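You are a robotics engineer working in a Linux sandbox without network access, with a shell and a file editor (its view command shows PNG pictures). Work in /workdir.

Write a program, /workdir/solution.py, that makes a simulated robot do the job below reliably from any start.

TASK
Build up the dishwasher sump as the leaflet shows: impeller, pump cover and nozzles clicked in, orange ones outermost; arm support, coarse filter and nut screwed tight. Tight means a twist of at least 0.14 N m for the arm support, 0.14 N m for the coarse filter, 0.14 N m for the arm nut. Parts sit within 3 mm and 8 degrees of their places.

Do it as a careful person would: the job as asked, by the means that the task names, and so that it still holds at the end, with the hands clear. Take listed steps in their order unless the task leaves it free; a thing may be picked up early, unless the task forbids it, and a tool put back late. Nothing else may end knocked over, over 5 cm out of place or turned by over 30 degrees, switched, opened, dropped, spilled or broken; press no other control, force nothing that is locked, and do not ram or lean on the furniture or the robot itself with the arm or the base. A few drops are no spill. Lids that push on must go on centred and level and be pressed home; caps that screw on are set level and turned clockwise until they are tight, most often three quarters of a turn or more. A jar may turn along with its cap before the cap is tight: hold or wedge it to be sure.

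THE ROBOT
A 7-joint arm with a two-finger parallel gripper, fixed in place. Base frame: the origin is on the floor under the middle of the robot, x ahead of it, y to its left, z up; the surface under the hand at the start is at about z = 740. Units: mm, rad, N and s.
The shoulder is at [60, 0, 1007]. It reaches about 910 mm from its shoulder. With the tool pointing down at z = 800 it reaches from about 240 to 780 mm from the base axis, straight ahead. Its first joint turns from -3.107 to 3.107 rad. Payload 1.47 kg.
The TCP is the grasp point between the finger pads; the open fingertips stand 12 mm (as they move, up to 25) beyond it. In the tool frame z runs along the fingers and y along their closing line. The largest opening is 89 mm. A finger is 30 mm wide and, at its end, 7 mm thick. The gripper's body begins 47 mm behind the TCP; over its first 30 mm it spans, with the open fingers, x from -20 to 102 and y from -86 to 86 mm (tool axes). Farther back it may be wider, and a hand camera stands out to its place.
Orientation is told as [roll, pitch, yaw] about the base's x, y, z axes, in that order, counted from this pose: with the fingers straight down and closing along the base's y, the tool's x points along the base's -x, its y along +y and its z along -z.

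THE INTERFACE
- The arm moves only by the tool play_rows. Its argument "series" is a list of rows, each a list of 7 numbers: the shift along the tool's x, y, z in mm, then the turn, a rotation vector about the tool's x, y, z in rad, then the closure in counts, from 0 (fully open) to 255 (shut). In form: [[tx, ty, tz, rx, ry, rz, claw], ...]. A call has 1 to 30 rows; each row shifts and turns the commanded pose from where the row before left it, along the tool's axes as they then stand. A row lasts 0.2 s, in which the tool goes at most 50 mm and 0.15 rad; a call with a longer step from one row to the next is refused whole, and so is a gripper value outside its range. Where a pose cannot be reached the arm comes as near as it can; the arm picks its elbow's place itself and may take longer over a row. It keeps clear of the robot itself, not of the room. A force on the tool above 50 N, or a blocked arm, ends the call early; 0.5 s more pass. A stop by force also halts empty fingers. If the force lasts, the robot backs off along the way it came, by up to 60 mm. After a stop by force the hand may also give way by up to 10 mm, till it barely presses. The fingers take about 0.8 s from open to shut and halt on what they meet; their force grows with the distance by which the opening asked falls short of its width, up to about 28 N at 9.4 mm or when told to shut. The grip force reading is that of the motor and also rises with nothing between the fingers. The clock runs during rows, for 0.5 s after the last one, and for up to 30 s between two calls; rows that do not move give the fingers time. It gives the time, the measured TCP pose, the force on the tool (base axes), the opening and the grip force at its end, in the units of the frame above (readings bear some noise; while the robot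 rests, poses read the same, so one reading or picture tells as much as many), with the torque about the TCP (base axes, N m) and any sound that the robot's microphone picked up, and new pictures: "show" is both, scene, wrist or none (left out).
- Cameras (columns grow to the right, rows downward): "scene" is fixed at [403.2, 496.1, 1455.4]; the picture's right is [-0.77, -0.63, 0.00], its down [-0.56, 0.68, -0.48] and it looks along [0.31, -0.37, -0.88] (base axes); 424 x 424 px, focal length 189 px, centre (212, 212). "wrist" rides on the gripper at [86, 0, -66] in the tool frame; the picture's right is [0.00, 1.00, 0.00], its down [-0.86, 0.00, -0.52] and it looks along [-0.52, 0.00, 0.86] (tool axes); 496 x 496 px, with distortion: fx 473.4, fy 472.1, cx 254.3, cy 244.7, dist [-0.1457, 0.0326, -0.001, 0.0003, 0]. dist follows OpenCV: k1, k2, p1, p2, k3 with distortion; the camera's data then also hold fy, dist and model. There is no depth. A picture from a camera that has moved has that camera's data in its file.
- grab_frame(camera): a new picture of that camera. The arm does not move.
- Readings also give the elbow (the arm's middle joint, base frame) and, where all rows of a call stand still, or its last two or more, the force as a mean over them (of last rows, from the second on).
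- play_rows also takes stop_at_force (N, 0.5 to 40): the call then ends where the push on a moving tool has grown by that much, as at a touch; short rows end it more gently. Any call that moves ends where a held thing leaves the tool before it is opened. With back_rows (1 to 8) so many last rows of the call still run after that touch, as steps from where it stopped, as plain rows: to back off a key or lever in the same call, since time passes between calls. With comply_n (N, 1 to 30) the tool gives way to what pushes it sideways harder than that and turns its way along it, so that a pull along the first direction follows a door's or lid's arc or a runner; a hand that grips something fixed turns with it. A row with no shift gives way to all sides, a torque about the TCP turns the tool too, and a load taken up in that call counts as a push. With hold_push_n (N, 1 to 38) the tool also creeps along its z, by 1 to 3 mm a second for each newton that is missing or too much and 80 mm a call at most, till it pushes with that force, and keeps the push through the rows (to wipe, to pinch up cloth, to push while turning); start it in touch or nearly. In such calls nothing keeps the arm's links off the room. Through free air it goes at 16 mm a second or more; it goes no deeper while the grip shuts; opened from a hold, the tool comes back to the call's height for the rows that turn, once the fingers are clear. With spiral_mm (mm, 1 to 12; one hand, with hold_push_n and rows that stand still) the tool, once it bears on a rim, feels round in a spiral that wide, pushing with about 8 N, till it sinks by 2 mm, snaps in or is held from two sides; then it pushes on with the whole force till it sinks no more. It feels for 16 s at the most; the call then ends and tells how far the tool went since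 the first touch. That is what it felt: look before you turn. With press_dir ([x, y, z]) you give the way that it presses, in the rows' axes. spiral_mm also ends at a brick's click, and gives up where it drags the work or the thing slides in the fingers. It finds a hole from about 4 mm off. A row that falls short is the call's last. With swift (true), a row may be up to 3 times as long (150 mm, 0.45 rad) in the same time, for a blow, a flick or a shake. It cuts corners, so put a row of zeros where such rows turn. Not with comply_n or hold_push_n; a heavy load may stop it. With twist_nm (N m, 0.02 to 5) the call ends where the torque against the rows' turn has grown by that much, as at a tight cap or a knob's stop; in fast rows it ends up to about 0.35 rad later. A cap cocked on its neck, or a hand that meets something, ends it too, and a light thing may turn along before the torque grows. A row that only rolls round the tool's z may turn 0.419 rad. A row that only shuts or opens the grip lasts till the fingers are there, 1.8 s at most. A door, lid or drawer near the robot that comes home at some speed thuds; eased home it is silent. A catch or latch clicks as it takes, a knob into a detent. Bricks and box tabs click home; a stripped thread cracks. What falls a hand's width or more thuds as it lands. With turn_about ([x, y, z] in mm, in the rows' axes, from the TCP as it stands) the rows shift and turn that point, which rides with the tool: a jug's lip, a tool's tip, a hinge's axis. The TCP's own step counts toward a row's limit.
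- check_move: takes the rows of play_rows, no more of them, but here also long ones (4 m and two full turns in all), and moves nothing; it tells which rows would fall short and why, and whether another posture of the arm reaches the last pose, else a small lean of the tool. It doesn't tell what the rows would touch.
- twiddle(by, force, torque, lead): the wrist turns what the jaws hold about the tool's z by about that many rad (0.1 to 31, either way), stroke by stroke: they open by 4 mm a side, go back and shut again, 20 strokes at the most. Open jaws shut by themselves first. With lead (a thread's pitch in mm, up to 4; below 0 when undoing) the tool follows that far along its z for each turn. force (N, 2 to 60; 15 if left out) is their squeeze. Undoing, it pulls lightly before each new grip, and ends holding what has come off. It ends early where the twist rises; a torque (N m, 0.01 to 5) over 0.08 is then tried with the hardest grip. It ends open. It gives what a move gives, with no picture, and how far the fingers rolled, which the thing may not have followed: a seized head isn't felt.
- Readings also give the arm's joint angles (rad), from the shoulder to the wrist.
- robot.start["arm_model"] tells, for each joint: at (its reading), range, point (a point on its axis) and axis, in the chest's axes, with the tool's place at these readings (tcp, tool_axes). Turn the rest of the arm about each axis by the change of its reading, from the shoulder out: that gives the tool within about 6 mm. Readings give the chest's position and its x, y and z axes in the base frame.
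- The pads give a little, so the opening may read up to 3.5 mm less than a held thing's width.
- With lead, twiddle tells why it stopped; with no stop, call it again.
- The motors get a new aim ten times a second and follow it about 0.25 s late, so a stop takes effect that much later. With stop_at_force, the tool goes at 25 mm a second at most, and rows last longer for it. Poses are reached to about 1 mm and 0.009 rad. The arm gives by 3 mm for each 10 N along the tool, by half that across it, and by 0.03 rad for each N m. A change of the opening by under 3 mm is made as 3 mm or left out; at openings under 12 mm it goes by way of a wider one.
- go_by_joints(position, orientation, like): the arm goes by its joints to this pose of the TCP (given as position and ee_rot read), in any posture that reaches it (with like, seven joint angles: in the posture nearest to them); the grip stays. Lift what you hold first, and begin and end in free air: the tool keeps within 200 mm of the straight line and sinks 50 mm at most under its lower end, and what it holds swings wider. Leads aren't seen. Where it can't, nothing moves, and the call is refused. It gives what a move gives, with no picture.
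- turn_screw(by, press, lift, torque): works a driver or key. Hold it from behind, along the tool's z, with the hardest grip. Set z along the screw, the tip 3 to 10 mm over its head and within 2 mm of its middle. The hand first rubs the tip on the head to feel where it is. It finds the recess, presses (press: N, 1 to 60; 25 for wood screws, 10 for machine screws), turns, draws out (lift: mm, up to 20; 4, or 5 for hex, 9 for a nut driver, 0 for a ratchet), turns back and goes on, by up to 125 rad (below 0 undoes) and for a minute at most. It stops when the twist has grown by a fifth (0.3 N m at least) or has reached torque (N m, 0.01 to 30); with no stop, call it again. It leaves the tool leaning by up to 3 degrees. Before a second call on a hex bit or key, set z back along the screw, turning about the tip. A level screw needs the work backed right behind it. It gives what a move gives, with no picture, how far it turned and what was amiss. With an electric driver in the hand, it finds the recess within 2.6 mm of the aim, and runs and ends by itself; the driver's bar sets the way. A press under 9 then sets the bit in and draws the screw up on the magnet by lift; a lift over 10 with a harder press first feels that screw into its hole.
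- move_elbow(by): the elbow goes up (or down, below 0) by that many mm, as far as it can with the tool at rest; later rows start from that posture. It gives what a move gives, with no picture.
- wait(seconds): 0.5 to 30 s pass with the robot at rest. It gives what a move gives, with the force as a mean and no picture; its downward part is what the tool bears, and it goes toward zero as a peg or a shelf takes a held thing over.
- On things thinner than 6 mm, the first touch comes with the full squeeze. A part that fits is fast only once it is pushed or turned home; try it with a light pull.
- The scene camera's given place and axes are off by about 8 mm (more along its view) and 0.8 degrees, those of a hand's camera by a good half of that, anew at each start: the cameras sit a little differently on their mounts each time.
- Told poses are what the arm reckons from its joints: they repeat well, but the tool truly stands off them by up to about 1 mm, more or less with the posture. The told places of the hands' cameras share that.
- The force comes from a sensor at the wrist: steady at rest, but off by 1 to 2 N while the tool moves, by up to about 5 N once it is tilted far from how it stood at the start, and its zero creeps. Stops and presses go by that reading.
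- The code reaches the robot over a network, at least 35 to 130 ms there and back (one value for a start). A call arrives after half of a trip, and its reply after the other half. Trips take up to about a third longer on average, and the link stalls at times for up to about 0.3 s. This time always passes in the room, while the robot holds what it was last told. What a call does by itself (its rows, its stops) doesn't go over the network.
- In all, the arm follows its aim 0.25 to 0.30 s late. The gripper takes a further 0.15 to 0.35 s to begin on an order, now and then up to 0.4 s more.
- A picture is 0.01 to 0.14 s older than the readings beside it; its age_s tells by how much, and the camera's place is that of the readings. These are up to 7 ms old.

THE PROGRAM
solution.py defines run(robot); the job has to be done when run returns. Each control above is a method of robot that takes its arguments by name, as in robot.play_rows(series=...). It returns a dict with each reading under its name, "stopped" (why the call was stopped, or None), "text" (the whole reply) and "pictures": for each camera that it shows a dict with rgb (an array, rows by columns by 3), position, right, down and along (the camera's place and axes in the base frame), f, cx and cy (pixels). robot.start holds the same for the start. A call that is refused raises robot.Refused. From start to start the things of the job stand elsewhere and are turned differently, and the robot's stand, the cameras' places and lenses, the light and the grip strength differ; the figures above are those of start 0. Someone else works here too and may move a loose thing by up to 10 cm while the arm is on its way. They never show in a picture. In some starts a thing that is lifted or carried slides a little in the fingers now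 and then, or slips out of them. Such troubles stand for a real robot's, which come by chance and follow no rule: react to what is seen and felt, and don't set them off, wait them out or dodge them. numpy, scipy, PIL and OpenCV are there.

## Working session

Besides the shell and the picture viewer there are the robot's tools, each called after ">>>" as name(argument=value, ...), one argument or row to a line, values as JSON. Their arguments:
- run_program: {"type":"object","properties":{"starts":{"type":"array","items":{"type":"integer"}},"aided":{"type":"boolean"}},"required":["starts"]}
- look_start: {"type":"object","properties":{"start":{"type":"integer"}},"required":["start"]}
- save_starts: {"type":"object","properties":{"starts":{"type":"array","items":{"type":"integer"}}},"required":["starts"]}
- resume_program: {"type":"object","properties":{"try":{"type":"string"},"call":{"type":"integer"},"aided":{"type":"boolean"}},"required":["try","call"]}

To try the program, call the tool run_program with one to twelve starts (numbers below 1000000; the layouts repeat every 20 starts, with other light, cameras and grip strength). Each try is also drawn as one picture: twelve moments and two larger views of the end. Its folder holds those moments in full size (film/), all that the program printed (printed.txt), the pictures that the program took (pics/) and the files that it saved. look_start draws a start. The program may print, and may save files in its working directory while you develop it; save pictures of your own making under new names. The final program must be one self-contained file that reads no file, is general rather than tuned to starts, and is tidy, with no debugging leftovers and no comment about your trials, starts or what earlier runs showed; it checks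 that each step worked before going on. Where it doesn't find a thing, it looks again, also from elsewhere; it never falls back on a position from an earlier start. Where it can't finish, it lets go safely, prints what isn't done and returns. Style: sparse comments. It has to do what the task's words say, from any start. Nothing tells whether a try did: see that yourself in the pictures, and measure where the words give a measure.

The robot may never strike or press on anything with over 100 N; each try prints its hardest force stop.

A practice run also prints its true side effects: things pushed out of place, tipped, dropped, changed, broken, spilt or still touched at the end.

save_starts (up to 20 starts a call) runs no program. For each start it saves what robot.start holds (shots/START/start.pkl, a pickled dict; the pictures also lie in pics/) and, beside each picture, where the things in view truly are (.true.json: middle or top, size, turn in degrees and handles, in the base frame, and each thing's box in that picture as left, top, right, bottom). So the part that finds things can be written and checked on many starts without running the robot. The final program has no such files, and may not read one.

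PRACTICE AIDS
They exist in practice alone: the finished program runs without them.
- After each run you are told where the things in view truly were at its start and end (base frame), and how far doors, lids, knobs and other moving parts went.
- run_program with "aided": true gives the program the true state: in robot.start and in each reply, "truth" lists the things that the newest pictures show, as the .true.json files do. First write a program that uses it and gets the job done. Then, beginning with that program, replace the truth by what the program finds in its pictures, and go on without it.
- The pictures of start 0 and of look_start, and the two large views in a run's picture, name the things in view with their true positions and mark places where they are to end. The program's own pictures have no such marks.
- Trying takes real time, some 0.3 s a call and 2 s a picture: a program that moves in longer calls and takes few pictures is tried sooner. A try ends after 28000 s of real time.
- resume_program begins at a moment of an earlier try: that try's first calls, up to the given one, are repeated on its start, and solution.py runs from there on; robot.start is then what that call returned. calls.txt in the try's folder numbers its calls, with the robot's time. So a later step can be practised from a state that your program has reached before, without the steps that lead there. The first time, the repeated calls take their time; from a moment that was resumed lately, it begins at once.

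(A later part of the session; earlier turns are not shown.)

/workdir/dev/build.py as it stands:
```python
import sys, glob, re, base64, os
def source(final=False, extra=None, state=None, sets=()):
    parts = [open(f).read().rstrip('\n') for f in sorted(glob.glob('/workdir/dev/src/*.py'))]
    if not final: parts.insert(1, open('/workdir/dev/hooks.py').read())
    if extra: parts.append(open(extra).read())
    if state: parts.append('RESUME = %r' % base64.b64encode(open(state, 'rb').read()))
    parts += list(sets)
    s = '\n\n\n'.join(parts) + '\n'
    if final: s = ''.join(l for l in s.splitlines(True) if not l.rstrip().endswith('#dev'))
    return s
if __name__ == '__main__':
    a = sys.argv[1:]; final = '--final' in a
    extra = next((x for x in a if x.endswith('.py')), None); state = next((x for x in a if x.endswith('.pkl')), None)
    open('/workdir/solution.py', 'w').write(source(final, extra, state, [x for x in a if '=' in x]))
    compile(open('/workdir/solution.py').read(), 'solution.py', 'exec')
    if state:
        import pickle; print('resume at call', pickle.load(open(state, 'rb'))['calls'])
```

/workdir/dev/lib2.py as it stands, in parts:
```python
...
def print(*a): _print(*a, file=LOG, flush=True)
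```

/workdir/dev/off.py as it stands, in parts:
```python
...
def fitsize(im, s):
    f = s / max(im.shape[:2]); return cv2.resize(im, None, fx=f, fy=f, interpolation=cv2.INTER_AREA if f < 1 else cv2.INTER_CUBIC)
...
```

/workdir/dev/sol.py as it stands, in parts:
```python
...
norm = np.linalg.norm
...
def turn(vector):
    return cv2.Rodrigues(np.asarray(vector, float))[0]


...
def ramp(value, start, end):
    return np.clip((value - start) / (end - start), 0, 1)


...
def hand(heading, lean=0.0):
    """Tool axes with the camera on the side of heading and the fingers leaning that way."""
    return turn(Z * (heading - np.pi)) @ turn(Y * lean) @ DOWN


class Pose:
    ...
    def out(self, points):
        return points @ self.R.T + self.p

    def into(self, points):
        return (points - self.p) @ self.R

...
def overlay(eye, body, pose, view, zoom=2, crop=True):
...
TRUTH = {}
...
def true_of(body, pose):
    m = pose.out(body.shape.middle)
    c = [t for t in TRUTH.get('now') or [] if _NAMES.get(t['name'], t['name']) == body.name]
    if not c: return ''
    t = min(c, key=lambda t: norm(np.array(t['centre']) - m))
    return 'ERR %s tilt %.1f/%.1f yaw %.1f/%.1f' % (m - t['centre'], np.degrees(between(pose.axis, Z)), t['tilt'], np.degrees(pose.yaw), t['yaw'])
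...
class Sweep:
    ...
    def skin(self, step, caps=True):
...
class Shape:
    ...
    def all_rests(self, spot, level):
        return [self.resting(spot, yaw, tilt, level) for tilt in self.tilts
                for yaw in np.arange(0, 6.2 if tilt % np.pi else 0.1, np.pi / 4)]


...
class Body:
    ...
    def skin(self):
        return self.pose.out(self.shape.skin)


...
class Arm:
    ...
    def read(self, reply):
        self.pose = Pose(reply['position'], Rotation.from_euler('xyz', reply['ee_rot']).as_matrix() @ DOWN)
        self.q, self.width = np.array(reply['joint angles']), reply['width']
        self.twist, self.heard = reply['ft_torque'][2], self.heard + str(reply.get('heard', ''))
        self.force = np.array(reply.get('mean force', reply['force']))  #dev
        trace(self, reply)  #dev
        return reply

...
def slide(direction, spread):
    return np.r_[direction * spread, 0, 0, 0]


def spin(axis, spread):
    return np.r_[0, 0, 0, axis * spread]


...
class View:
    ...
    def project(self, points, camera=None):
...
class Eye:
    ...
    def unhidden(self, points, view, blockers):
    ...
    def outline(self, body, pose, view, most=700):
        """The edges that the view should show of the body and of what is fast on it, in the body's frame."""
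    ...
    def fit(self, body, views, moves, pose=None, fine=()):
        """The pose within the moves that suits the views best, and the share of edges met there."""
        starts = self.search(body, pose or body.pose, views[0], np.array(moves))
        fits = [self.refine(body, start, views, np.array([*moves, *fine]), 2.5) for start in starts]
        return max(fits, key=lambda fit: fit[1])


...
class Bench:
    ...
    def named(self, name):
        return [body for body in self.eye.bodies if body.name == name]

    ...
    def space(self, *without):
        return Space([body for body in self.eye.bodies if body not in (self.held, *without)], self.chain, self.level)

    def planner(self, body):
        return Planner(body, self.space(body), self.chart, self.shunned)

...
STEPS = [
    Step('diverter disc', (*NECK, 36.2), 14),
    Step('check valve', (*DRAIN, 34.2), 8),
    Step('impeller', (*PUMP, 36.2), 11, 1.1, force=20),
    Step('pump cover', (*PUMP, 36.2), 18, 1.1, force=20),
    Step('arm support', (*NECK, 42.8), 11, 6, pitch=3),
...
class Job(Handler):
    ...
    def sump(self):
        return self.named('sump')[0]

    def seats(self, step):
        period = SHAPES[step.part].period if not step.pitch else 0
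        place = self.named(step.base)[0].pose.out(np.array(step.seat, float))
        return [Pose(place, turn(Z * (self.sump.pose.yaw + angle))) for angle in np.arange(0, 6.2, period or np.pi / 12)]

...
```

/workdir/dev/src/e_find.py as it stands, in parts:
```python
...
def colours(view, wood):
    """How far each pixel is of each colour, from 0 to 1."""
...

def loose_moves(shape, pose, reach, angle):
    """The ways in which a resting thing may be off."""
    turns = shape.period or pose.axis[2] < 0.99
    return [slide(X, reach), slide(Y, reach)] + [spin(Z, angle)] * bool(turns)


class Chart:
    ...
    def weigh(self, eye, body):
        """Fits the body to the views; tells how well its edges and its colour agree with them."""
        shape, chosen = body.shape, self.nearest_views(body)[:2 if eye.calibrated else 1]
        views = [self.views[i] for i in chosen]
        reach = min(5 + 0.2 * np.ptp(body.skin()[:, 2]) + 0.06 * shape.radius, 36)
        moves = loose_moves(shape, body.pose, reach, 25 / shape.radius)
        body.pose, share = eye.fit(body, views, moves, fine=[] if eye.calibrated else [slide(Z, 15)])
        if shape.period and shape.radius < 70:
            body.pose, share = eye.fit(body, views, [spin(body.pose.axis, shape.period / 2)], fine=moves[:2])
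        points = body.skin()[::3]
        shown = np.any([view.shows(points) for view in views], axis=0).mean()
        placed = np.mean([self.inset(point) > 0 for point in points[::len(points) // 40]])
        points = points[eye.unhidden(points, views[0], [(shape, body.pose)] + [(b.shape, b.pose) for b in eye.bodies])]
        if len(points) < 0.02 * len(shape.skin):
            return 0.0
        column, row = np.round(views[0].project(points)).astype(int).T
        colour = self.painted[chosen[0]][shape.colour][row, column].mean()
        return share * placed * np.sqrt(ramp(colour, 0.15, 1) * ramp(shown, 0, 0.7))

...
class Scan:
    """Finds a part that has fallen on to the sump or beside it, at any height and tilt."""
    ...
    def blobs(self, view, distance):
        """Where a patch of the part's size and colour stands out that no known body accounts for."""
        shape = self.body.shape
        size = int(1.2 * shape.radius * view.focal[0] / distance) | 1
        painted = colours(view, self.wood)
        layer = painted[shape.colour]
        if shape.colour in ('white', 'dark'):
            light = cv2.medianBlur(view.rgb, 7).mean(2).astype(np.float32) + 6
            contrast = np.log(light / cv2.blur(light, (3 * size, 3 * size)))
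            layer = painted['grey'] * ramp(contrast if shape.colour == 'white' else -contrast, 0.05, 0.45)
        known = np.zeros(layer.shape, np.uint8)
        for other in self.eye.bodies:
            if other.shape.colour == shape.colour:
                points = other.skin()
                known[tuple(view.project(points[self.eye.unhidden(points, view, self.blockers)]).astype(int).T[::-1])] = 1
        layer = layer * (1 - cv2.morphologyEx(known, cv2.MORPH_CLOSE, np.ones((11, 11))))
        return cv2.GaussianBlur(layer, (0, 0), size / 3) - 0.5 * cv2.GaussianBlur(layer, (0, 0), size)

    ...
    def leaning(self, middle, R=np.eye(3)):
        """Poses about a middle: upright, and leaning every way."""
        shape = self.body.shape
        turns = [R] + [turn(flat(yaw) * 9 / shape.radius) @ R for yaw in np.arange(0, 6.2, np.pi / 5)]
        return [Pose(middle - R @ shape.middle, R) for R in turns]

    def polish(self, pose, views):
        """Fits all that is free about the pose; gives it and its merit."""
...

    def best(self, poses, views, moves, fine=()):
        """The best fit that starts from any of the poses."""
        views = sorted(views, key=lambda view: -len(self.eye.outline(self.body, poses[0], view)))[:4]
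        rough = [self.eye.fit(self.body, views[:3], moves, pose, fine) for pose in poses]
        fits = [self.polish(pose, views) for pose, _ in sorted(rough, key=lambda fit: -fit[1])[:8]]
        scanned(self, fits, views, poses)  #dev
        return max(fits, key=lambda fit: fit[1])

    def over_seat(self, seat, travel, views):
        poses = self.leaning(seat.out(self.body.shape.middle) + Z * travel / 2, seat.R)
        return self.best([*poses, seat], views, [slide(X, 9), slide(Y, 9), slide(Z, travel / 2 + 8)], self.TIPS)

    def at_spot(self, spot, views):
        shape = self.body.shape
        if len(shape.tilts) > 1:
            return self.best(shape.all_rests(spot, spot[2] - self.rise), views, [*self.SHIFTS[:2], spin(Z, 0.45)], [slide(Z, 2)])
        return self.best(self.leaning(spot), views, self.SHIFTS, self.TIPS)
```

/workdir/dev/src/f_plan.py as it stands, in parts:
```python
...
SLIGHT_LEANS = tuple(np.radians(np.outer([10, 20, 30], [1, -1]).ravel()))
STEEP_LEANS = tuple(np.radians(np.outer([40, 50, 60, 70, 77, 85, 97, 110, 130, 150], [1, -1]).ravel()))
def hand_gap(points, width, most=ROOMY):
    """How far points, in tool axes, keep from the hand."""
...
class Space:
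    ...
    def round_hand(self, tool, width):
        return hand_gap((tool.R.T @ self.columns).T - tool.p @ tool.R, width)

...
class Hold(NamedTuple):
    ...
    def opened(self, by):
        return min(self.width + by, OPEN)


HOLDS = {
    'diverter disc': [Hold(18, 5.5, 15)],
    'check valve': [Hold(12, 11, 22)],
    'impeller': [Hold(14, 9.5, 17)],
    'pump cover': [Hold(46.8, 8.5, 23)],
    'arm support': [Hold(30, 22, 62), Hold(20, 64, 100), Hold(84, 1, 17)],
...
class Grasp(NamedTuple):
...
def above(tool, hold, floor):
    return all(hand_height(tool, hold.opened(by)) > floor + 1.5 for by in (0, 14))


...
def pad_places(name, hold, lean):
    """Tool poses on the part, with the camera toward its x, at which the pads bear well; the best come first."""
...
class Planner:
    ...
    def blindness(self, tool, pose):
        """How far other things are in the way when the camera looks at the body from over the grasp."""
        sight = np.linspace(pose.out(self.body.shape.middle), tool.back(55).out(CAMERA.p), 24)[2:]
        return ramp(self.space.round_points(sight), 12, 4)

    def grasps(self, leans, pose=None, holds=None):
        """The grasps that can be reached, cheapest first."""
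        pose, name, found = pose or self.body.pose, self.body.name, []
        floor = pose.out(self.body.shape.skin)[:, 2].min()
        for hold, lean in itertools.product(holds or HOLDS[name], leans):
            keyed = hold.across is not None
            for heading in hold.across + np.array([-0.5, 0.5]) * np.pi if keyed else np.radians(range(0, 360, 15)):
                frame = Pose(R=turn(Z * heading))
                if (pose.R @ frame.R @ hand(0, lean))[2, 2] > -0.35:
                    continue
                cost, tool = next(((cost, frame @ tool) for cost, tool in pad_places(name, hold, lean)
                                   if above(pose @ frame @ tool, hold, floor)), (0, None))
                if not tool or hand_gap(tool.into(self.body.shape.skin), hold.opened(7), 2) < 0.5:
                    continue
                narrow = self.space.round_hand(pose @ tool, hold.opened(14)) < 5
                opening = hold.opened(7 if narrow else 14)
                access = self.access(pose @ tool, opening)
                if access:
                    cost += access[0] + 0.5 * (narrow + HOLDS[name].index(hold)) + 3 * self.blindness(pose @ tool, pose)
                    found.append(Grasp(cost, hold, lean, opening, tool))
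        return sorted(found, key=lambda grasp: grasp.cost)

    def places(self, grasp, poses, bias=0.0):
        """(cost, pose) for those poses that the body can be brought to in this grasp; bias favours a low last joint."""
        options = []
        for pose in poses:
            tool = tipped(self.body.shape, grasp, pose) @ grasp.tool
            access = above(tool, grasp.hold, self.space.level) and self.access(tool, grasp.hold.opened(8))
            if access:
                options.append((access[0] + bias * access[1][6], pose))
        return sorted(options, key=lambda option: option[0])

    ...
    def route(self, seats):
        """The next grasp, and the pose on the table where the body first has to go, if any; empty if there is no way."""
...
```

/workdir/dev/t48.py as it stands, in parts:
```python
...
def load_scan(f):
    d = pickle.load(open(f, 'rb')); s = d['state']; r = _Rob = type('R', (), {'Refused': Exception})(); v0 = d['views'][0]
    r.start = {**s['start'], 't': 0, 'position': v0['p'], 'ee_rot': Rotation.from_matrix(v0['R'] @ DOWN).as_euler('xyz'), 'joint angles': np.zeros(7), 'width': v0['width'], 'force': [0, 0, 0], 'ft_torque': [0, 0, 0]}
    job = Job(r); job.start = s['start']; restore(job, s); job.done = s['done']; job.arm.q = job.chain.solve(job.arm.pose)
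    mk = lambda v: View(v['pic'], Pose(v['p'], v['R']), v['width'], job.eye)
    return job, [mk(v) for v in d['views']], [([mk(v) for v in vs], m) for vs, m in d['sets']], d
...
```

```bash
cd /workdir/dev && python3 - <<'E'
p='src/e_find.py'; s=open(p).read()
s=s.replace('''def loose_moves(shape''','''def tint(eye, body, pose, view, layer):
    """How much of the body's visible surface has the layer's colour."""
    points = pose.out(body.shape.skin[::3])
    points = points[eye.unhidden(points, view, [(body.shape, pose)] + [(other.shape, other.pose) for other in eye.bodies])]
    column, row = np.round(view.project(points)).astype(int).T
    return layer[row, column].mean() if len(points) > 0.02 * len(body.shape.skin) else 0.0


def loose_moves(shape''')
s=s.replace('''        points = points[eye.unhidden(points, views[0], [(shape, body.pose)] + [(b.shape, b.pose) for b in eye.bodies])]
        if len(points) < 0.02 * len(shape.skin):
            return 0.0
        column, row = np.round(views[0].project(points)).astype(int).T
        colour = self.painted[chosen[0]][shape.colour][row, column].mean()
''','''        colour = tint(eye, body, body.pose, views[0], self.painted[chosen[0]][shape.colour])
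''')
s=s.replace('''    def best(self, poses, views, moves, fine=()):
        """The best fit that starts from any of the poses."""
        views = sorted(views, key=lambda view: -len(self.eye.outline(self.body, poses[0], view)))[:4]
        rough = [self.eye.fit(self.body, views[:3], moves, pose, fine) for pose in poses]
        fits = [self.polish(pose, views) for pose, _ in sorted(rough, key=lambda fit: -fit[1])[:8]]
''','''    def best(self, poses, views, floor, moves, fine=()):
        """The best fit that starts from any of the poses, lies above the floor and has the right colour."""
        shape = self.body.shape
        views = sorted(views, key=lambda view: -len(self.eye.outline(self.body, poses[0], view)))[:4]
        layers = [colours(view, self.wood)['grey' if shape.colour in ('white', 'dark') else shape.colour] for view in views]
        rough = [self.eye.fit(self.body, views[:3], moves, pose, fine) for pose in poses]
        fits = [self.polish(pose, views) for pose, _ in sorted(rough, key=lambda fit: -fit[1])[:8]]
        fits = [(pose, merit * (pose.out(shape.skin)[:, 2].min() > floor - 3)
                 * ramp(max(tint(self.eye, self.body, pose, *pair) for pair in zip(views, layers)), 0.1, 0.4))
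                for pose, merit in fits]
''')
s=s.replace('''        poses = self.leaning(seat.out(self.body.shape.middle) + Z * travel / 2, seat.R)
        return self.best([*poses, seat], views, [slide(X, 9), slide(Y, 9), slide(Z, travel / 2 + 8)], self.TIPS)
''','''        poses = self.leaning(seat.out(self.body.shape.middle) + Z * (travel / 2 + 5), seat.R)
        return self.best(poses, views, seat.p[2], [slide(X, 9), slide(Y, 9), slide(Z, travel / 2 + 6)], self.TIPS)
''')
s=s.replace('''        shape = self.body.shape
        if len(shape.tilts) > 1:
            return self.best(shape.all_rests(spot, spot[2] - self.rise), views, [*self.SHIFTS[:2], spin(Z, 0.45)], [slide(Z, 2)])
        return self.best(self.leaning(spot), views, self.SHIFTS, self.TIPS)''','''        shape, level = self.body.shape, spot[2] - self.rise
        if len(shape.tilts) > 1:
            return self.best(shape.all_rests(spot, level), views, level - 20, [*self.SHIFTS[:2], spin(Z, 0.45)], [slide(Z, 2)])
        return self.best(self.leaning(spot), views, level - 20, self.SHIFTS, self.TIPS)''')
open(p,'w').write(s)
E
cat >> t48.py <<'E'
E
cat > t49.py <<'E'
from t48 import *
for f in sorted(glob.glob('/workdir/runs/%s*/s0*.pkl' % sys.argv[1])):
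    job, views, sets, d = load_scan(f); step = STEPS[job.done]
    scan, seat = Scan(job.eye, job.wood, step.part), job.seats(step)[0]
    TRUTH['now'] = [t for v in d['views'] + [v for vs, _ in d['sets'] for v in vs] for t in v['truth'] or [] if not any(norm(k.middle - t['centre']) < 5 for k in job.named(step.part))]
    pose, merit = scan.over_seat(seat, step.travel, sets[0][0] + views); out = ['%.2f %s' % (merit, true_of(scan.body, pose))]
    for vs, m in sets[1:]:
        pose, merit = scan.at_spot(m, vs); out.append('%.2f %s' % (merit, true_of(scan.body, pose)))
    print(f[14:-4], step.part, *out, flush=True)
E
export OMP_NUM_THREADS=1 OPENBLAS_NUM_THREADS=1; python3 t48.py > ../tmp/t48.txt 2>&1 & sleep 2; python3 t49.py 027; wait; cat ../tmp/t48.txt
```

```text
027_start120/s007 diverter disc 0.82 ERR [-0.92 -0.75  0.85] tilt 0.4/0.0 yaw -81.7/-82.0
027_start120/s022 check valve 0.66 ERR [-0.42 -1.14  2.33] tilt 5.3/0.0 yaw -85.1/60.0
027_start120/s029 impeller 0.73 ERR [-0.33 -1.18  0.19] tilt 0.5/0.0 yaw -87.7/-131.0
027_start120/s037 pump cover 0.74 ERR [-0.7  -1.12  0.43] tilt 1.3/0.0 yaw -87.6/-93.0
027_start120/s046 arm support 0.74 ERR [-0.15 -0.8  -0.88] tilt 0.1/0.0 yaw -90.5/24.0
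027_start120/s057 filter screen 0.72 ERR [-0.46 -0.99  0.85] tilt 0.4/0.0 yaw -90.6/-91.0
027_start125/s003 diverter disc 0.84 ERR [ 0.26 -0.44  0.56] tilt 0.4/0.0 yaw -80.0/-80.0
027_start125/s014 check valve 0.78 ERR [ 0.62 -0.36  0.08] tilt 43.8/46.0 yaw -82.6/-18.0
027_start125/s033 impeller 0.72 ERR [0.81 0.22 0.07] tilt 0.5/0.0 yaw -81.2/-83.0
027_start125/s041 pump cover 0.78 ERR [0.96 0.05 0.22] tilt 0.5/0.0 yaw -81.8/-174.0
027_start126/s003 diverter disc 0.80 ERR [0.5  2.41 1.05] tilt 0.6/0.0 yaw -83.3/-83.0
027_start126/s018 check valve 0.68 ERR [0.42 2.24 0.62] tilt 30.5/31.0 yaw -96.5/-6.0
027_start126/s039 impeller 0.75 ERR [ 0.62  3.43 -1.16] tilt 0.5/0.0 yaw -91.5/-133.0
027_start126/s047 pump cover 0.29 ERR [ 3.42 46.12 -1.41] tilt 17.8/3.0 yaw -91.0/-84.0 0.58 ERR [ 0.27  2.6  -0.61] tilt 2.8/3.0 yaw 0.0/-84.0
027_start126/s059 arm support 0.12 ERR [-63.61   9.49  41.16] tilt 7.1/91.0 yaw -91.7/-92.0
027_start131/s008 diverter disc 0.80 ERR [-1.71  0.88  0.45] tilt 2.3/0.0 yaw -90.9/-91.0
027_start131/s011 check valve 0.44 ERR [-1.73 11.7   1.22] tilt 20.2/94.0 yaw -91.1/-178.0 0.31 ERR [0.05 0.63 0.32] tilt 105.6/94.0 yaw 73.6/-178.0
027_start131/s032 impeller 0.76 ERR [-1.58  1.18 -0.7 ] tilt 0.2/0.0 yaw -91.3/167.0
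027_start131/s041 pump cover 0.71 ERR [-1.5   0.69  0.16] tilt 1.6/0.0 yaw -91.2/-70.0
027_start131/s054 arm support 0.72 ERR [-1.19  0.77 -1.07] tilt 0.2/0.0 yaw -94.0/47.0
027_start120/s057 filter screen 0.72 [-0.04  0.16  0.52] tilt 0.4
027_start120/s057 fine filter 0.44 [ 0.69 -1.41 22.03] tilt 7.7
027_start120/s057 coarse filter 0.00 [ -0.1   -0.85 -14.4 ] tilt 0.8
027_start120/s057 spray arm 0.14 [ 2.02 -0.37 53.67] tilt 0.7
027_start120/s057 arm support 0.30 [ 0.61 -0.45 -0.78] tilt 0.6
027_start120/s037 filter screen 0.27 [0.71 5.7  3.95] tilt 0.9
027_start120/s037 fine filter 0.22 [-0.97  2.42 23.68] tilt 1.1
027_start120/s037 coarse filter 0.00 [-16.08  -5.76  -2.66] tilt 15.2
027_start120/s037 spray arm 0.10 [1.51 5.27 4.88] tilt 4.8
027_start120/s037 arm support 0.00 [ 7.49  2.3  -1.7 ] tilt 8.0
027_start120/s046 filter screen 0.44 [0.94 5.21 3.68] tilt 0.7
027_start120/s046 fine filter 0.20 [-0.69  0.84 15.02] tilt 8.2
027_start120/s046 coarse filter 0.00 [ -1.52 -15.21  19.72] tilt 8.9
027_start120/s046 spray arm 0.12 [-0.1   2.7  33.56] tilt 1.5
027_start120/s046 arm support 0.74 [-0.17  0.36  4.84] tilt 0.1
027_start131/s054 filter screen 0.36 [0.79 5.58 7.96] tilt 3.1
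027_start131/s054 fine filter 0.25 [ 0.48 -0.92 12.96] tilt 1.8
027_start131/s054 coarse filter 0.00 [ 6.44 -0.56 58.  ] tilt 10.6
027_start131/s054 spray arm 0.10 [10.69 -7.38 45.19] tilt 3.8
027_start131/s054 arm support 0.72 [-0.29 -0.16  5.49] tilt 0.2
027_start125/s041 filter screen 0.32 [0.41 5.01 3.73] tilt 0.2
027_start125/s041 fine filter 0.23 [-0.25  1.31 16.11] tilt 7.5
027_start125/s041 coarse filter 0.00 [ -4.04 -16.43  -1.05] tilt 12.7
027_start125/s041 spray arm 0.09 [ 9.9   6.91 45.15] tilt 7.7
027_start125/s041 arm support 0.00 [-4.28  3.31  1.62] tilt 8.8
027_start126/s059 filter screen 0.29 [0.54 1.02 3.87] tilt 0.9
027_start126/s059 fine filter 0.15 [ 0.06  2.72 26.91] tilt 8.8
027_start126/s059 coarse filter 0.00 [ 2.11  4.87 -2.19] tilt 9.3
027_start126/s059 spray arm 0.11 [-11.59  11.68  18.37] tilt 2.2
027_start126/s059 arm support 0.12 [ 4.09 -2.02 24.64] tilt 7.1
```

```bash
cd /workdir/dev && python3 - <<'E'
p='src/f_plan.py'; s=open(p).read()
old=s[s.index("    def grasps(self, leans"):s.index("    def places(self, grasp")]
new='''    def grasp(self, pose, hold, lean, heading, floor):
        """The best grasp from this side that keeps the hand above the floor, if it can be reached."""
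        name, frame = self.body.name, Pose(R=turn(Z * heading))
        if (pose.R @ frame.R @ hand(0, lean))[2, 2] > -0.35:
            return None
        cost, tool = next(((cost, frame @ tool) for cost, tool in pad_places(name, hold, lean)
                           if above(pose @ frame @ tool, hold, floor)), (0, None))
        if not tool or hand_gap(tool.into(self.body.shape.skin), hold.opened(7), 2) < 0.5:
            return None
        narrow = self.space.round_hand(pose @ tool, hold.opened(14)) < 5
        opening = hold.opened(7 if narrow else 14)
        access = self.access(pose @ tool, opening)
        if access:
            cost += access[0] + 0.5 * (narrow + HOLDS[name].index(hold)) + 3 * self.blindness(pose @ tool, pose)
            return Grasp(cost, hold, lean, opening, tool)
        return None

    def grasps(self, leans, pose=None, holds=None):
        """The grasps that can be reached, cheapest first; in the sump a shallow one may have to do."""
        pose, found = pose or self.body.pose, []
        foot = pose.out(self.body.shape.skin)[:, 2].min()
        for floor in foot + np.array([0, 9, 15] if foot > self.space.level + 25 else [0]):
            for hold, lean in itertools.product(holds or HOLDS[self.body.name], leans):
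                keyed = hold.across is not None
                headings = hold.across + np.array([-0.5, 0.5]) * np.pi if keyed else np.radians(range(0, 360, 15))
                found += filter(None, (self.grasp(pose, hold, lean, heading, floor) for heading in headings))
            if found:
                break
        return sorted(found, key=lambda grasp: grasp.cost)

'''
s=s.replace(old,new)
open(p,'w').write(s)
E
cat > t50.py <<'E'
from t48 import *
job, views, sets, d = load_scan('/workdir/runs/027_start126/s047.pkl'); step = STEPS[job.done]
scan = Scan(job.eye, job.wood, step.part); b = scan.body
b.pose, m = scan.at_spot(sets[1][1], sets[1][0]); job.eye.bodies.append(b); print(job.sump.pose.into(b.pose.p), m)
pl = job.planner(b); t = time.time()
print(pl.route(job.seats(step)), time.time() - t)
print([(round(g.cost, 1), round(np.degrees(g.lean)), (b.pose @ g.tool).p[2]) for g in pl.grasps((0, *SLIGHT_LEANS, *STEEP_LEANS))][:10])
ims = [fitsize(overlay(job.eye, b, b.pose, v, 1, False), 400) for v in sets[1][0]]
cv2.imwrite('/workdir/tmp/a.jpg', np.hstack(ims))
E
export OMP_NUM_THREADS=1 OPENBLAS_NUM_THREADS=1; python3 t50.py
```

```text
[ 36.14 -53.75  42.61] 0.5843676855866923
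(Grasp(cost=np.float64(3.204740596939435), hold=Hold(width=46.8, low=8.5, high=23, across=None), lean=0, opening=53.8, tool=<sol.Pose object at 0x7fac6fe664b0>), None) 0.1527867317199707
[(np.float64(1.9), 10, np.float64(819.6419202149222)), (np.float64(2.0), 20, np.float64(821.6980560872225)), (np.float64(2.5), 30, np.float64(821.3174416439954)), (np.float64(3.2), -10, np.float64(819.7471613298943)), (np.float64(3.2), 0, np.float64(817.5477057345801)), (np.float64(3.3), 20, np.float64(821.6586396942186)), (np.float64(3.4), 0, np.float64(817.5477057345801)), (np.float64(3.5), -20, np.float64(821.6980560872225)), (np.float64(3.5), 20, np.float64(821.5609968002015)), (np.float64(3.6), 20, np.float64(821.6118913238156))]
```

View /workdir/tmp/a.jpg

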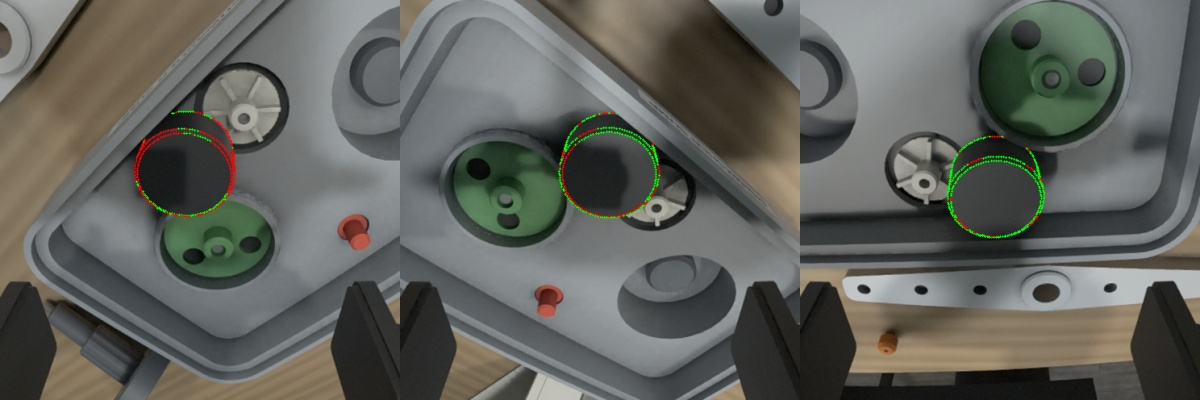

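```bash
cd /workdir && grep -h calibrated runs/027*/log.txt runs/022*/log.txt | cut -c1-200; grep -E "base #|seated|measure #" runs/027_start126/log.txt | cut -c1-200 | head -40
```

```text
[20 65] calibrated [549.3   -7.61 739.83] -1.5279651787410535 0.8005703122821135 [-0.61  1.98 -4.46] [-1.07  1.32 -0.35]
[22 68] calibrated [537.47  66.3  740.02] -1.418503998805277 0.821386721423687 [-6.83 -1.25 -1.14] [-0.54  0.46  0.71]
[22 68] calibrated [580.45   4.52 740.49] -1.5986656099848067 0.76835139689808 [ 3.44 -3.21 -0.94] [-0.76  0.73  1.11]
[20 64] calibrated [503.6   96.98 739.  ] -1.5932605489679028 0.7637332775303067 [-4.89  2.64 -3.8 ] [1.62 1.4  0.24]
[20 64] calibrated [516.96  29.77 739.74] -1.6138974334973777 0.7585851178067168 [ 1.2   1.42 -5.  ] [-0.55 -0.04 -0.96]
[20 64] calibrated [513.17 362.91 739.55] 0.7519419003872004 0.8038505751304905 [ 1.85 -0.49  4.4 ] [-1.01  1.55 -2.18]
[21 70] calibrated [650.38  99.74 739.91] -1.5705238531904666 0.7491310246327741 [-1.24 -0.24  6.32] [ 0.04 -0.41  0.19]
[20 64] calibrated [642.83 222.35 739.95] -1.7785928225202978 0.7899950208553094 [-1.11 -1.64 12.03] [-0.8   0.52 -0.28]
[22 70] calibrated [443.3  111.49 739.97] -1.5507700582044273 0.8232660408282431 [-0.39  1.65  7.06] [ 2.18 -1.81  1.41]
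[21 70] calibrated [599.47 100.25 739.39] -1.5713011360011833 0.7691555098983296 [-3.35 -5.02  2.59] [-0.4  -0.17  0.45]
[20 64] calibrated [565.77 195.07 738.91] -1.5486625634785964 0.7729479894183371 [-1.05 -1.3  -6.26] [0.28 1.25 0.34]
[21 72] calibrated [485.86  -4.58 739.31] -0.10859219298777724 0.8111766102672985 [-1.39  2.42  1.58] [-0.49 -0.8  -0.49]
[24 90] measure #1 diverter disc share 0.85 moved [ 0.29 -0.72  0.  ] tool [ 0.62  0.46 -0.  ] rot [ 0.   -0.   -0.16] ERR [1.57 1.43 0.49] tilt 0.0/0.0 yaw -61.4/-61.0
[43 122] base #2 sump share 0.81 moved [ 0.43 -0.39  0.  ] tool [0.41 0.36 0.2 ] rot [-0.01  0.    0.02] ERR [0.88 2.13 0.99] tilt 0.0/0.0 yaw -91.6/-92.0
[49 150] measure #4 diverter disc share 0.74 moved [ 0.21  0.41 -0.  ] tool [ 0.26 -0.38  0.  ] rot [-0.  -0.  -0.5] ERR [0.69 2.81 1.07] tilt 0.0/0.0 yaw -82.6/-83.0
[54 157] base #8 sump share 0.71 moved [-0.07  0.54  0.  ] tool [-0.09 -0.53 -0.  ] rot [ 0.   -0.    0.12] ERR [0.8  2.66 0.99] tilt 0.0/0.0 yaw -91.7/-92.0
[64 170] seated #11 diverter disc share 0.82 moved [ 0.12  0.66 -0.19] tool [ 0.11 -0.66  0.19] rot [0. 0. 0.] ERR [-0.05  2.35  0.5 ] tilt 0.0/0.0 yaw -91.7/-92.0
[66 178] measure #12 check valve share 0.70 moved [-0.46 -0.6   0.  ] tool [ 0.46 -0.6   0.  ] rot [0. 0. 0.] ERR [0.57 1.15 0.44] tilt 0.0/0.0 yaw 0.0/175.0
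[72 194] base #16 sump share 0.63 moved [-0.34  0.05  0.  ] tool [-0.34 -0.04  0.  ] rot [ 0.   -0.   -0.14] ERR [0.46 2.71 0.99] tilt 0.0/0.0 yaw -91.6/-92.0
[87 216] base #17 sump share 0.88 moved [ 0.45 -0.2   0.  ] tool [0.42 0.17 0.2 ] rot [ 0.  0. -0.] ERR [0.91 2.51 0.99] tilt 0.0/0.0 yaw -91.6/-92.0
[93 242] measure #19 check valve share 0.53 moved [-0.12  0.79  0.  ] tool [-0.54 -0.58  0.08] rot [-0.   -0.08 -0.66] ERR [ 0.14  2.98 -0.14] tilt 30.8/31.0 yaw -96.4/-6.0
[104 261] measure #23 check valve share 0.61 moved [0.25 0.18 0.  ] tool [ 0.21 -0.22 -0.  ] rot [0. 0. 0.] ERR [1.93 2.35 0.44] tilt 0.0/0.0 yaw -40.0/41.0
[109 270] base #27 sump share 0.60 moved [-0.15  1.01  0.  ] tool [-0.18 -1.    0.01] rot [ 0.   -0.   -0.11] ERR [0.76 3.52 0.99] tilt 0.0/0.0 yaw -91.5/-92.0
[109 270] base #28 sump share 0.59 moved [-0.15  1.    0.  ] tool [-0.18 -1.    0.01] rot [ 0.   -0.   -0.12] ERR [0.76 3.52 0.99] tilt 0.0/0.0 yaw -91.5/-92.0
[119 283] seated #31 check valve share 0.75 moved [ 0.55 -0.89  1.46] tool [ 0.59  0.87 -1.45] rot [0. 0. 0.] ERR [1.29 2.28 2.11] tilt 0.0/0.0 yaw -31.5/50.0
[121 289] measure #32 impeller share 0.71 moved [ 1.17 -0.55  0.  ] tool [ 1.22 -0.43 -0.  ] rot [0. 0. 0.] ERR [2.22 1.94 0.34] tilt 0.0/0.0 yaw 0.0/173.0
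[126 299] base #36 sump share 0.53 moved [ 0.43 -0.22  0.  ] tool [0.37 0.31 0.  ] rot [ 0.   -0.   -0.24] ERR [1.19 3.3  0.99] tilt 0.0/0.0 yaw -91.2/-92.0
[126 299] base #37 sump share 0.53 moved [ 0.45 -0.25  0.  ] tool [0.38 0.35 0.  ] rot [ 0.   -0.   -0.27] ERR [1.21 3.27 0.99] tilt 0.0/0.0 yaw -91.2/-92.0
[141 324] base #38 sump share 0.76 moved [-0.36  0.24  0.  ] tool [-0.34 -0.22 -0.16] rot [-0.13  0.    0.27] ERR [0.85 3.51 0.99] tilt 0.0/0.0 yaw -91.5/-92.0
[148 354] measure #40 impeller share 0.72 moved [-0.54 -0.72  0.  ] tool [-0.73 -0.52 -0.  ] rot [0. 0. 0.] ERR [ 0.03  2.69 -0.52] tilt 0.3/0.0 yaw -91.5/-133.0
[158 375] measure #41 pump cover share 0.80 moved [ 1.44 -0.5   0.  ] tool [ 1.41 -0.28  0.51] rot [0. 0. 0.] ERR [1.15 2.72 0.79] tilt 0.0/0.0 yaw 0.0/-144.0
[169 395] measure #45 pump cover share 0.70 moved [-0.13 -0.34  0.  ] tool [0.31 0.19 0.  ] rot [0. 0. 0.] ERR [2.55 0.84 0.79] tilt 0.0/0.0 yaw -20.0/-163.0
[188 427] base #46 sump share 0.81 moved [0.43 0.29 0.  ] tool [ 0.37 -0.32  0.18] rot [ 0. -0. -0.] ERR [1.28 3.8  0.99] tilt 0.0/0.0 yaw -91.5/-92.0
[198 477] measure #48 arm support share 0.51 moved [1.08 0.99 0.  ] tool [-1.2   0.75  0.39] rot [0.1  0.06 0.21] ERR [1.38 2.95 0.42] tilt 110.8/111.0 yaw 15.6/-164.0
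[210 504] measure #52 arm support share 0.69 moved [-1.39 -0.07  0.  ] tool [-0.74  1.17  0.01] rot [0. 0. 0.] ERR [2.3  1.11 1.14] tilt 0.0/0.0 yaw 20.0/-157.0
[216 519] base #56 sump share 0.67 moved [-0.55  0.58  0.  ] tool [ 0.77 -0.21  0.  ] rot [0.   0.   0.34] ERR [0.73 4.38 0.99] tilt 0.0/0.0 yaw -91.9/-92.0
[231 546] base #57 sump share 0.58 moved [ 0.94 -0.74  0.  ] tool [0.88 0.68 0.43] rot [ 0.22  0.   -0.46] ERR [1.66 3.64 0.99] tilt 0.0/0.0 yaw -91.4/-92.0
[231 546] base #58 sump share 0.58 moved [ 0.92 -0.73  0.  ] tool [0.87 0.67 0.43] rot [ 0.22  0.   -0.45] ERR [1.65 3.65 0.99] tilt 0.0/0.0 yaw -91.4/-92.0
```

```bash
cd /workdir/dev && export OMP_NUM_THREADS=1 OPENBLAS_NUM_THREADS=1; python3 mock.py 0 7 2>&1 | tail -3; cp -r src src_v4; python3 build.py PROBE=False
```

```text
0 ok views 12 picks 24 calls 266 sim 469 cpu 32 [] [] [('arm supp', 77), ('coarse f', 60), ('spray ar', 0), ('orange n', 10)]
7 ok views 12 picks 26 calls 286 sim 506 cpu 30 ['jump@arm support'] [] [('arm supp', 130), ('arm supp', 70), ('coarse f', 70), ('blue noz', 85)]
```

>>> run_program(
  starts=[140,142,143,145,146,150,151,152],
  aided=true,
)

```text
start 140: the program ran to its end; ended at 1122 s after 481 calls; force stops 0; side effects: none; picture: runs/028_start140/film.png
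truly, at the start (base frame, mm): dishwasher sump middle [550.0, -7.0, 776.0], turned -88.0 degrees; diverter disc middle [748.0, -82.0, 748.0], turned -129.0 degrees; filter screen middle [578.0, 409.0, 748.0], turned 97.0 degrees; fine filter middle [672.0, -260.0, 783.0], turned 63.0 degrees; bearing ring middle [406.0, 478.0, 745.0], turned 11.0 degrees; spray arm middle [385.0, 100.0, 750.0], turned -90.0 degrees; thrust washer middle [329.0, 212.0, 744.0], turned 9.0 degrees; pump impeller middle [497.0, -232.0, 749.0], turned -127.0 degrees; pump cover middle [392.0, -369.0, 752.0], turned -138.0 degrees; arm support middle [507.0, -322.0, 765.0], turned 175.0 degrees; coarse filter middle [386.0, -209.0, 774.0], turned -144.0 degrees; blue nozzle middle [486.0, 167.0, 749.0], turned -113.0 degrees; blue nozzle middle [617.0, 189.0, 749.0], turned 56.0 degrees; blue nozzle middle [326.0, 55.0, 749.0], turned -159.0 degrees; blue nozzle middle [318.0, 293.0, 749.0], turned 143.0 degrees; orange nozzle middle [320.0, 365.0, 749.0], turned 26.0 degrees
truly, at the end (base frame, mm): dishwasher sump middle [550.0, -7.0, 776.0], turned -88.0 degrees; filter screen middle [550.0, -7.0, 814.0], turned -87.0 degrees; fine filter middle [546.0, 62.0, 787.0], turned 96.0 degrees; spray arm middle [553.0, -72.0, 866.0], turned -86.0 degrees; thrust washer middle [553.0, -71.0, 880.0], turned 41.0 degrees; coarse filter middle [547.0, 63.0, 799.0], turned -32.0 degrees; orange nozzle middle [544.0, 67.0, 875.0], turned 140.0 degrees; blue nozzle middle [556.0, -122.0, 875.0], turned -16.0 degrees; blue nozzle middle [559.0, -167.0, 876.0], turned -180.0 degrees; blue nozzle middle [550.0, -23.0, 875.0], turned -144.0 degrees; blue nozzle middle [547.0, 23.0, 875.0],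 turned 57.0 degrees; arm nut middle [553.0, -72.0, 893.0], turned 56.0 degrees

start 142: the program ran to its end; ended at 999 s after 436 calls; force stops 0; side effects: none; picture: runs/028_start142/film.png
truly, at the start (base frame, mm): dishwasher sump middle [428.0, 386.0, 776.0], turned -51.0 degrees; check valve middle [766.0, 177.0, 752.0], turned 6.0 degrees; diverter disc middle [502.0, 184.0, 748.0], turned -45.0 degrees; filter screen middle [92.0, 711.0, 748.0], turned 136.0 degrees; fine filter middle [668.0, 211.0, 783.0], turned -101.0 degrees; bearing ring middle [-6.0, 450.0, 745.0], turned -113.0 degrees; spray arm middle [272.0, 259.0, 750.0], turned 120.0 degrees; thrust washer middle [78.0, 365.0, 744.0], turned -42.0 degrees; pump impeller middle [418.0, 60.0, 749.0], turned 145.0 degrees; pump cover middle [503.0, -1.0, 752.0], turned -150.0 degrees; arm support middle [662.0, -39.0, 765.0], turned -16.0 degrees; coarse filter middle [594.0, 107.0, 774.0], turned 14.0 degrees; arm nut middle [-38.0, 618.0, 748.0], turned 98.0 degrees
truly, at the end (base frame, mm): dishwasher sump middle [428.0, 385.0, 776.0], turned -50.0 degrees; filter screen middle [428.0, 386.0, 814.0], turned -50.0 degrees; fine filter middle [383.0, 440.0, 787.0], turned -64.0 degrees; spray arm middle [469.0, 335.0, 866.0], turned 131.0 degrees; thrust washer middle [469.0, 336.0, 880.0], turned -3.0 degrees; coarse filter middle [383.0, 439.0, 799.0], turned -179.0 degrees; orange nozzle middle [378.0, 440.0, 875.0], turned -119.0 degrees; blue nozzle middle [407.0, 406.0, 875.0], turned -16.0 degrees; blue nozzle middle [436.0, 373.0, 875.0], turned 119.0 degrees; blue nozzle middle [502.0, 297.0, 875.0], turned -53.0 degrees; blue nozzle middle [531.0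, 263.0, 875.0], turned -47.0 degrees; arm nut middle [469.0, 335.0, 893.0], turned 148.0 degrees

start 143: the program ran to its end; ended at 1055 s after 456 calls; force stops 0; side effects: none; picture: runs/028_start143/film.png
truly, at the start (base frame, mm): dishwasher sump middle [613.0, 159.0, 776.0], turned 92.0 degrees; diverter disc middle [466.0, 20.0, 748.0], turned 176.0 degrees; filter screen middle [585.0, 459.0, 748.0], turned -91.0 degrees; fine filter middle [738.0, -85.0, 783.0], turned 90.0 degrees; bearing ring middle [434.0, 540.0, 745.0], turned -79.0 degrees; spray arm middle [371.0, 161.0, 750.0], turned -90.0 degrees; thrust washer middle [367.0, 537.0, 744.0], turned 173.0 degrees; pump cover middle [758.0, -242.0, 752.0], turned -57.0 degrees; arm support middle [423.0, -115.0, 765.0], turned -131.0 degrees; coarse filter middle [471.0, -350.0, 774.0], turned -160.0 degrees; blue nozzle middle [461.0, 678.0, 749.0], turned -28.0 degrees; arm nut middle [373.0, 639.0, 748.0], turned 63.0 degrees
truly, at the end (base frame, mm): dishwasher sump middle [612.0, 159.0, 776.0], turned 93.0 degrees; filter screen middle [613.0, 158.0, 814.0], turned 92.0 degrees; fine filter middle [616.0, 88.0, 787.0], turned 92.0 degrees; spray arm middle [610.0, 225.0, 866.0], turned 92.0 degrees; thrust washer middle [610.0, 224.0, 880.0], turned -170.0 degrees; arm support middle [610.0, 224.0, 839.0], turned 41.0 degrees; coarse filter middle [616.0, 89.0, 799.0], turned 145.0 degrees; orange nozzle middle [615.0, 85.0, 875.0], turned -57.0 degrees; blue nozzle middle [607.0, 319.0, 875.0], turned -61.0 degrees; blue nozzle middle [612.0, 175.0, 875.0], turned 144.0 degrees; blue nozzle middle [608.0, 275.0, 875.0], turned -170.0 degrees; blue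 nozzle middle [613.0, 130.0, 875.0], turned -144.0 degrees; orange nozzle middle [605.0, 364.0, 875.0], turned 157.0 degrees; arm nut middle [610.0, 224.0, 893.0], turned 165.0 degrees; sump leaflet middle [847.0, 298.0, 873.0], turned -93.0 degrees; nozzle holder middle [398.0, 415.0, 745.0], turned -90.0 degrees

start 145: the program ran to its end; ended at 1041 s after 463 calls; force stops 0; side effects: none; picture: runs/028_start145/film.png
truly, at the start (base frame, mm): dishwasher sump middle [537.0, 66.0, 776.0], turned -81.0 degrees; check valve middle [613.0, -154.0, 752.0], turned -86.0 degrees; diverter disc middle [429.0, -190.0, 748.0], turned 166.0 degrees; filter screen middle [582.0, 405.0, 748.0], turned -92.0 degrees; fine filter middle [602.0, -334.0, 783.0], turned -74.0 degrees; bearing ring middle [309.0, 325.0, 745.0], turned -148.0 degrees; spray arm middle [377.0, 110.0, 750.0], turned -89.0 degrees; pump impeller middle [516.0, -169.0, 749.0], turned -97.0 degrees; pump cover middle [312.0, -169.0, 752.0], turned 149.0 degrees; arm support middle [699.0, -205.0, 765.0], turned -156.0 degrees; coarse filter middle [442.0, -349.0, 774.0], turned 141.0 degrees; blue nozzle middle [318.0, 164.0, 749.0], turned 78.0 degrees; blue nozzle middle [324.0, 30.0, 749.0], turned -73.0 degrees
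truly, at the end (base frame, mm): dishwasher sump middle [537.0, 67.0, 776.0], turned -81.0 degrees; filter screen middle [537.0, 66.0, 814.0], turned -81.0 degrees; fine filter middle [525.0, 135.0, 787.0], turned -36.0 degrees; spray arm middle [547.0, 2.0, 866.0], turned -80.0 degrees; thrust washer middle [546.0, 2.0, 880.0], turned -24.0 degrees; arm support middle [547.0, 2.0, 839.0], turned -28.0 degrees; coarse filter middle [526.0, 136.0, 799.0], turned 152.0 degrees; orange nozzle middle [522.0, 139.0, 875.0], turned 39.0 degrees; blue nozzle middle [530.0, 95.0, 875.0], turned 151.0 degrees; blue nozzle middle [564.0, -92.0, 875.0], turned -138.0 degrees; blue nozzle middle [556.0, -48.0, 875.0], turned 164.0 degrees; blue nozzle middle [538.0, 51.0, 875.0], turned -162.0 degrees; arm nut middle [547.0, 2.0, 893.0], turned -102.0 degrees

start 146: the program ran to its end; ended at 1186 s after 510 calls; force stops 0; side effects: none; picture: runs/028_start146/film.png
truly, at the start (base frame, mm): dishwasher sump middle [580.0, 2.0, 776.0], turned -92.0 degrees; check valve middle [411.0, -292.0, 752.0], turned 175.0 degrees; diverter disc middle [365.0, -388.0, 748.0], turned -61.0 degrees; filter screen middle [570.0, 310.0, 748.0], turned -90.0 degrees; fine filter middle [666.0, -439.0, 783.0], turned 163.0 degrees; bearing ring middle [301.0, 413.0, 745.0], turned 26.0 degrees; spray arm middle [412.0, -61.0, 750.0], turned -94.0 degrees; thrust washer middle [420.0, 412.0, 744.0], turned -16.0 degrees; pump impeller middle [519.0, -458.0, 749.0], turned 173.0 degrees; pump cover middle [766.0, -307.0, 752.0], turned -144.0 degrees; arm support middle [593.0, -220.0, 765.0], turned -164.0 degrees; coarse filter middle [480.0, -325.0,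 791.0], turned -91.0 degrees; orange nozzle middle [343.0, 480.0, 749.0], turned -85.0 degrees; arm nut middle [477.0, 490.0, 748.0], turned -106.0 degrees
truly, at the end (base frame, mm): dishwasher sump middle [580.0, 3.0, 776.0], turned -92.0 degrees; filter screen middle [581.0, 2.0, 814.0], turned -92.0 degrees; fine filter middle [582.0, 72.0, 787.0], turned -153.0 degrees; spray arm middle [578.0, -63.0, 866.0], turned 88.0 degrees; thrust washer middle [578.0, -62.0, 880.0], turned -4.0 degrees; coarse filter middle [582.0, 73.0, 799.0], turned 142.0 degrees; orange nozzle middle [583.0, 77.0, 875.0], turned -103.0 degrees; blue nozzle middle [581.0, 32.0, 875.0], turned 76.0 degrees; blue nozzle middle [576.0, -113.0, 875.0], turned -169.0 degrees; blue nozzle middle [580.0, -13.0, 875.0], turned -83.0 degrees; arm nut middle [578.0, -62.0, 893.0], turned -97.0 degrees

start 150: the program ran to its end; ended at 1096 s after 488 calls; force stops 0; side effects: none; picture: runs/028_start150/film.png
truly, at the start (base frame, mm): dishwasher sump middle [592.0, 61.0, 776.0], turned -88.0 degrees; diverter disc middle [443.0, -296.0, 748.0], turned -77.0 degrees; filter screen middle [620.0, 360.0, 748.0], turned -90.0 degrees; fine filter middle [574.0, -385.0, 783.0], turned 24.0 degrees; spray arm middle [446.0, 35.0, 750.0], turned -87.0 degrees; pump impeller middle [508.0, -170.0, 749.0], turned -90.0 degrees; pump cover middle [428.0, -418.0, 752.0], turned -79.0 degrees; arm support middle [776.0, -192.0, 765.0], turned -63.0 degrees; coarse filter middle [637.0, -250.0, 774.0], turned -24.0 degrees; orange nozzle middle [739.0, 96.0, 749.0], turned -71.0 degrees; blue nozzle middle [377.0, 100.0, 749.0], turned 156.0 degrees; blue nozzle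 middle [393.0, 218.0, 749.0], turned -100.0 degrees; arm nut middle [367.0, 321.0, 748.0], turned 124.0 degrees; nozzle holder middle [448.0, 315.0, 745.0], turned -90.0 degrees
truly, at the end (base frame, mm): dishwasher sump middle [591.0, 61.0, 776.0], turned -88.0 degrees; filter screen middle [591.0, 60.0, 814.0], turned -88.0 degrees; fine filter middle [588.0, 131.0, 787.0], turned 73.0 degrees; spray arm middle [594.0, -4.0, 866.0], turned 90.0 degrees; thrust washer middle [594.0, -5.0, 880.0], turned 1.0 degrees; coarse filter middle [589.0, 131.0, 799.0], turned 145.0 degrees; blue nozzle middle [593.0, -54.0, 875.0], turned -84.0 degrees; blue nozzle middle [594.0, 45.0, 875.0], turned 139.0 degrees; blue nozzle middle [594.0, 91.0, 875.0], turned -7.0 degrees; blue nozzle middle [593.0, -99.0, 875.0], turned 49.0 degrees; orange nozzle middle [594.0, 135.0, 875.0], turned 55.0 degrees; arm nut middle [594.0, -4.0, 893.0], turned -122.0 degrees

start 151: the program ran to its end; ended at 1018 s after 448 calls; force stops 0; side effects: none; picture: runs/028_start151/film.png
truly, at the start (base frame, mm): dishwasher sump middle [505.0, 96.0, 776.0], turned -91.0 degrees; diverter disc middle [403.0, -117.0, 748.0], turned -45.0 degrees; filter screen middle [490.0, 418.0, 748.0], turned -95.0 degrees; fine filter middle [648.0, -275.0, 783.0], turned 119.0 degrees; spray arm middle [332.0, 123.0, 750.0], turned -97.0 degrees; pump impeller middle [260.0, -293.0, 749.0], turned 100.0 degrees; pump cover middle [302.0, -181.0, 752.0], turned -115.0 degrees; arm support middle [672.0, -116.0, 765.0], turned 4.0 degrees; coarse filter middle [426.0, -271.0, 774.0], turned -58.0 degrees; blue nozzle middle [365.0, 383.0, 749.0], turned -160.0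 degrees; nozzle holder middle [298.0, 365.0, 745.0], turned -90.0 degrees; sump leaflet middle [729.0, 195.0, 873.0], turned -94.0 degrees
truly, at the end (base frame, mm): dishwasher sump middle [505.0, 96.0, 776.0], turned -91.0 degrees; filter screen middle [504.0, 96.0, 814.0], turned -91.0 degrees; fine filter middle [506.0, 166.0, 787.0], turned 160.0 degrees; spray arm middle [503.0, 31.0, 866.0], turned 91.0 degrees; thrust washer middle [503.0, 32.0, 880.0], turned 107.0 degrees; coarse filter middle [507.0, 166.0, 799.0], turned 156.0 degrees; blue nozzle middle [505.0, -19.0, 875.0], turned -56.0 degrees; blue nozzle middle [501.0, 125.0, 875.0], turned 175.0 degrees; blue nozzle middle [506.0, -64.0, 875.0], turned -35.0 degrees; blue nozzle middle [502.0, 80.0, 875.0], turned -147.0 degrees; orange nozzle middle [500.0, 170.0, 875.0], turned -6.0 degrees; arm nut middle [503.0, 31.0, 893.0], turned -143.0 degrees; sump leaflet middle [729.0, 195.0, 873.0], turned -94.0 degrees

start 152: the program ran to its end; ended at 1018 s after 438 calls; force stops 0; side effects: none; picture: runs/028_start152/film.png
truly, at the start (base frame, mm): dishwasher sump middle [616.0, -4.0, 776.0], turned -90.0 degrees; diverter disc middle [626.0, -409.0, 748.0], turned 61.0 degrees; filter screen middle [696.0, 297.0, 748.0], turned 87.0 degrees; fine filter middle [454.0, -507.0, 783.0], turned 171.0 degrees; bearing ring middle [447.0, 417.0, 745.0], turned 20.0 degrees; spray arm middle [485.0, 0.0, 750.0], turned -90.0 degrees; thrust washer middle [425.0, 54.0, 744.0], turned -16.0 degrees; pump impeller middle [633.0, -190.0, 749.0], turned -49.0 degrees; pump cover middle [467.0, -278.0, 752.0], turned -13.0 degrees; arm support middle [629.0, -289.0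, 765.0], turned 12.0 degrees; coarse filter middle [807.0, -123.0, 774.0], turned -166.0 degrees; blue nozzle middle [572.0, 181.0, 749.0], turned 20.0 degrees; blue nozzle middle [428.0, 145.0, 749.0], turned -33.0 degrees; nozzle holder middle [498.0, 265.0, 745.0], turned -90.0 degrees
truly, at the end (base frame, mm): dishwasher sump middle [615.0, -3.0, 776.0], turned -90.0 degrees; filter screen middle [616.0, -3.0, 814.0], turned -90.0 degrees; fine filter middle [615.0, 67.0, 787.0], turned -144.0 degrees; spray arm middle [615.0, -69.0, 866.0], turned 91.0 degrees; thrust washer middle [616.0, -68.0, 880.0], turned -94.0 degrees; arm support middle [616.0, -68.0, 839.0], turned 36.0 degrees; coarse filter middle [615.0, 67.0, 799.0], turned -35.0 degrees; blue nozzle middle [615.0, -19.0, 875.0], turned -34.0 degrees; blue nozzle middle [616.0, -119.0, 875.0], turned 93.0 degrees; blue nozzle middle [614.0, 26.0, 875.0], turned 173.0 degrees; orange nozzle middle [613.0, 71.0, 875.0], turned 137.0 degrees; arm nut middle [616.0, -68.0, 893.0], turned -51.0 degrees
```

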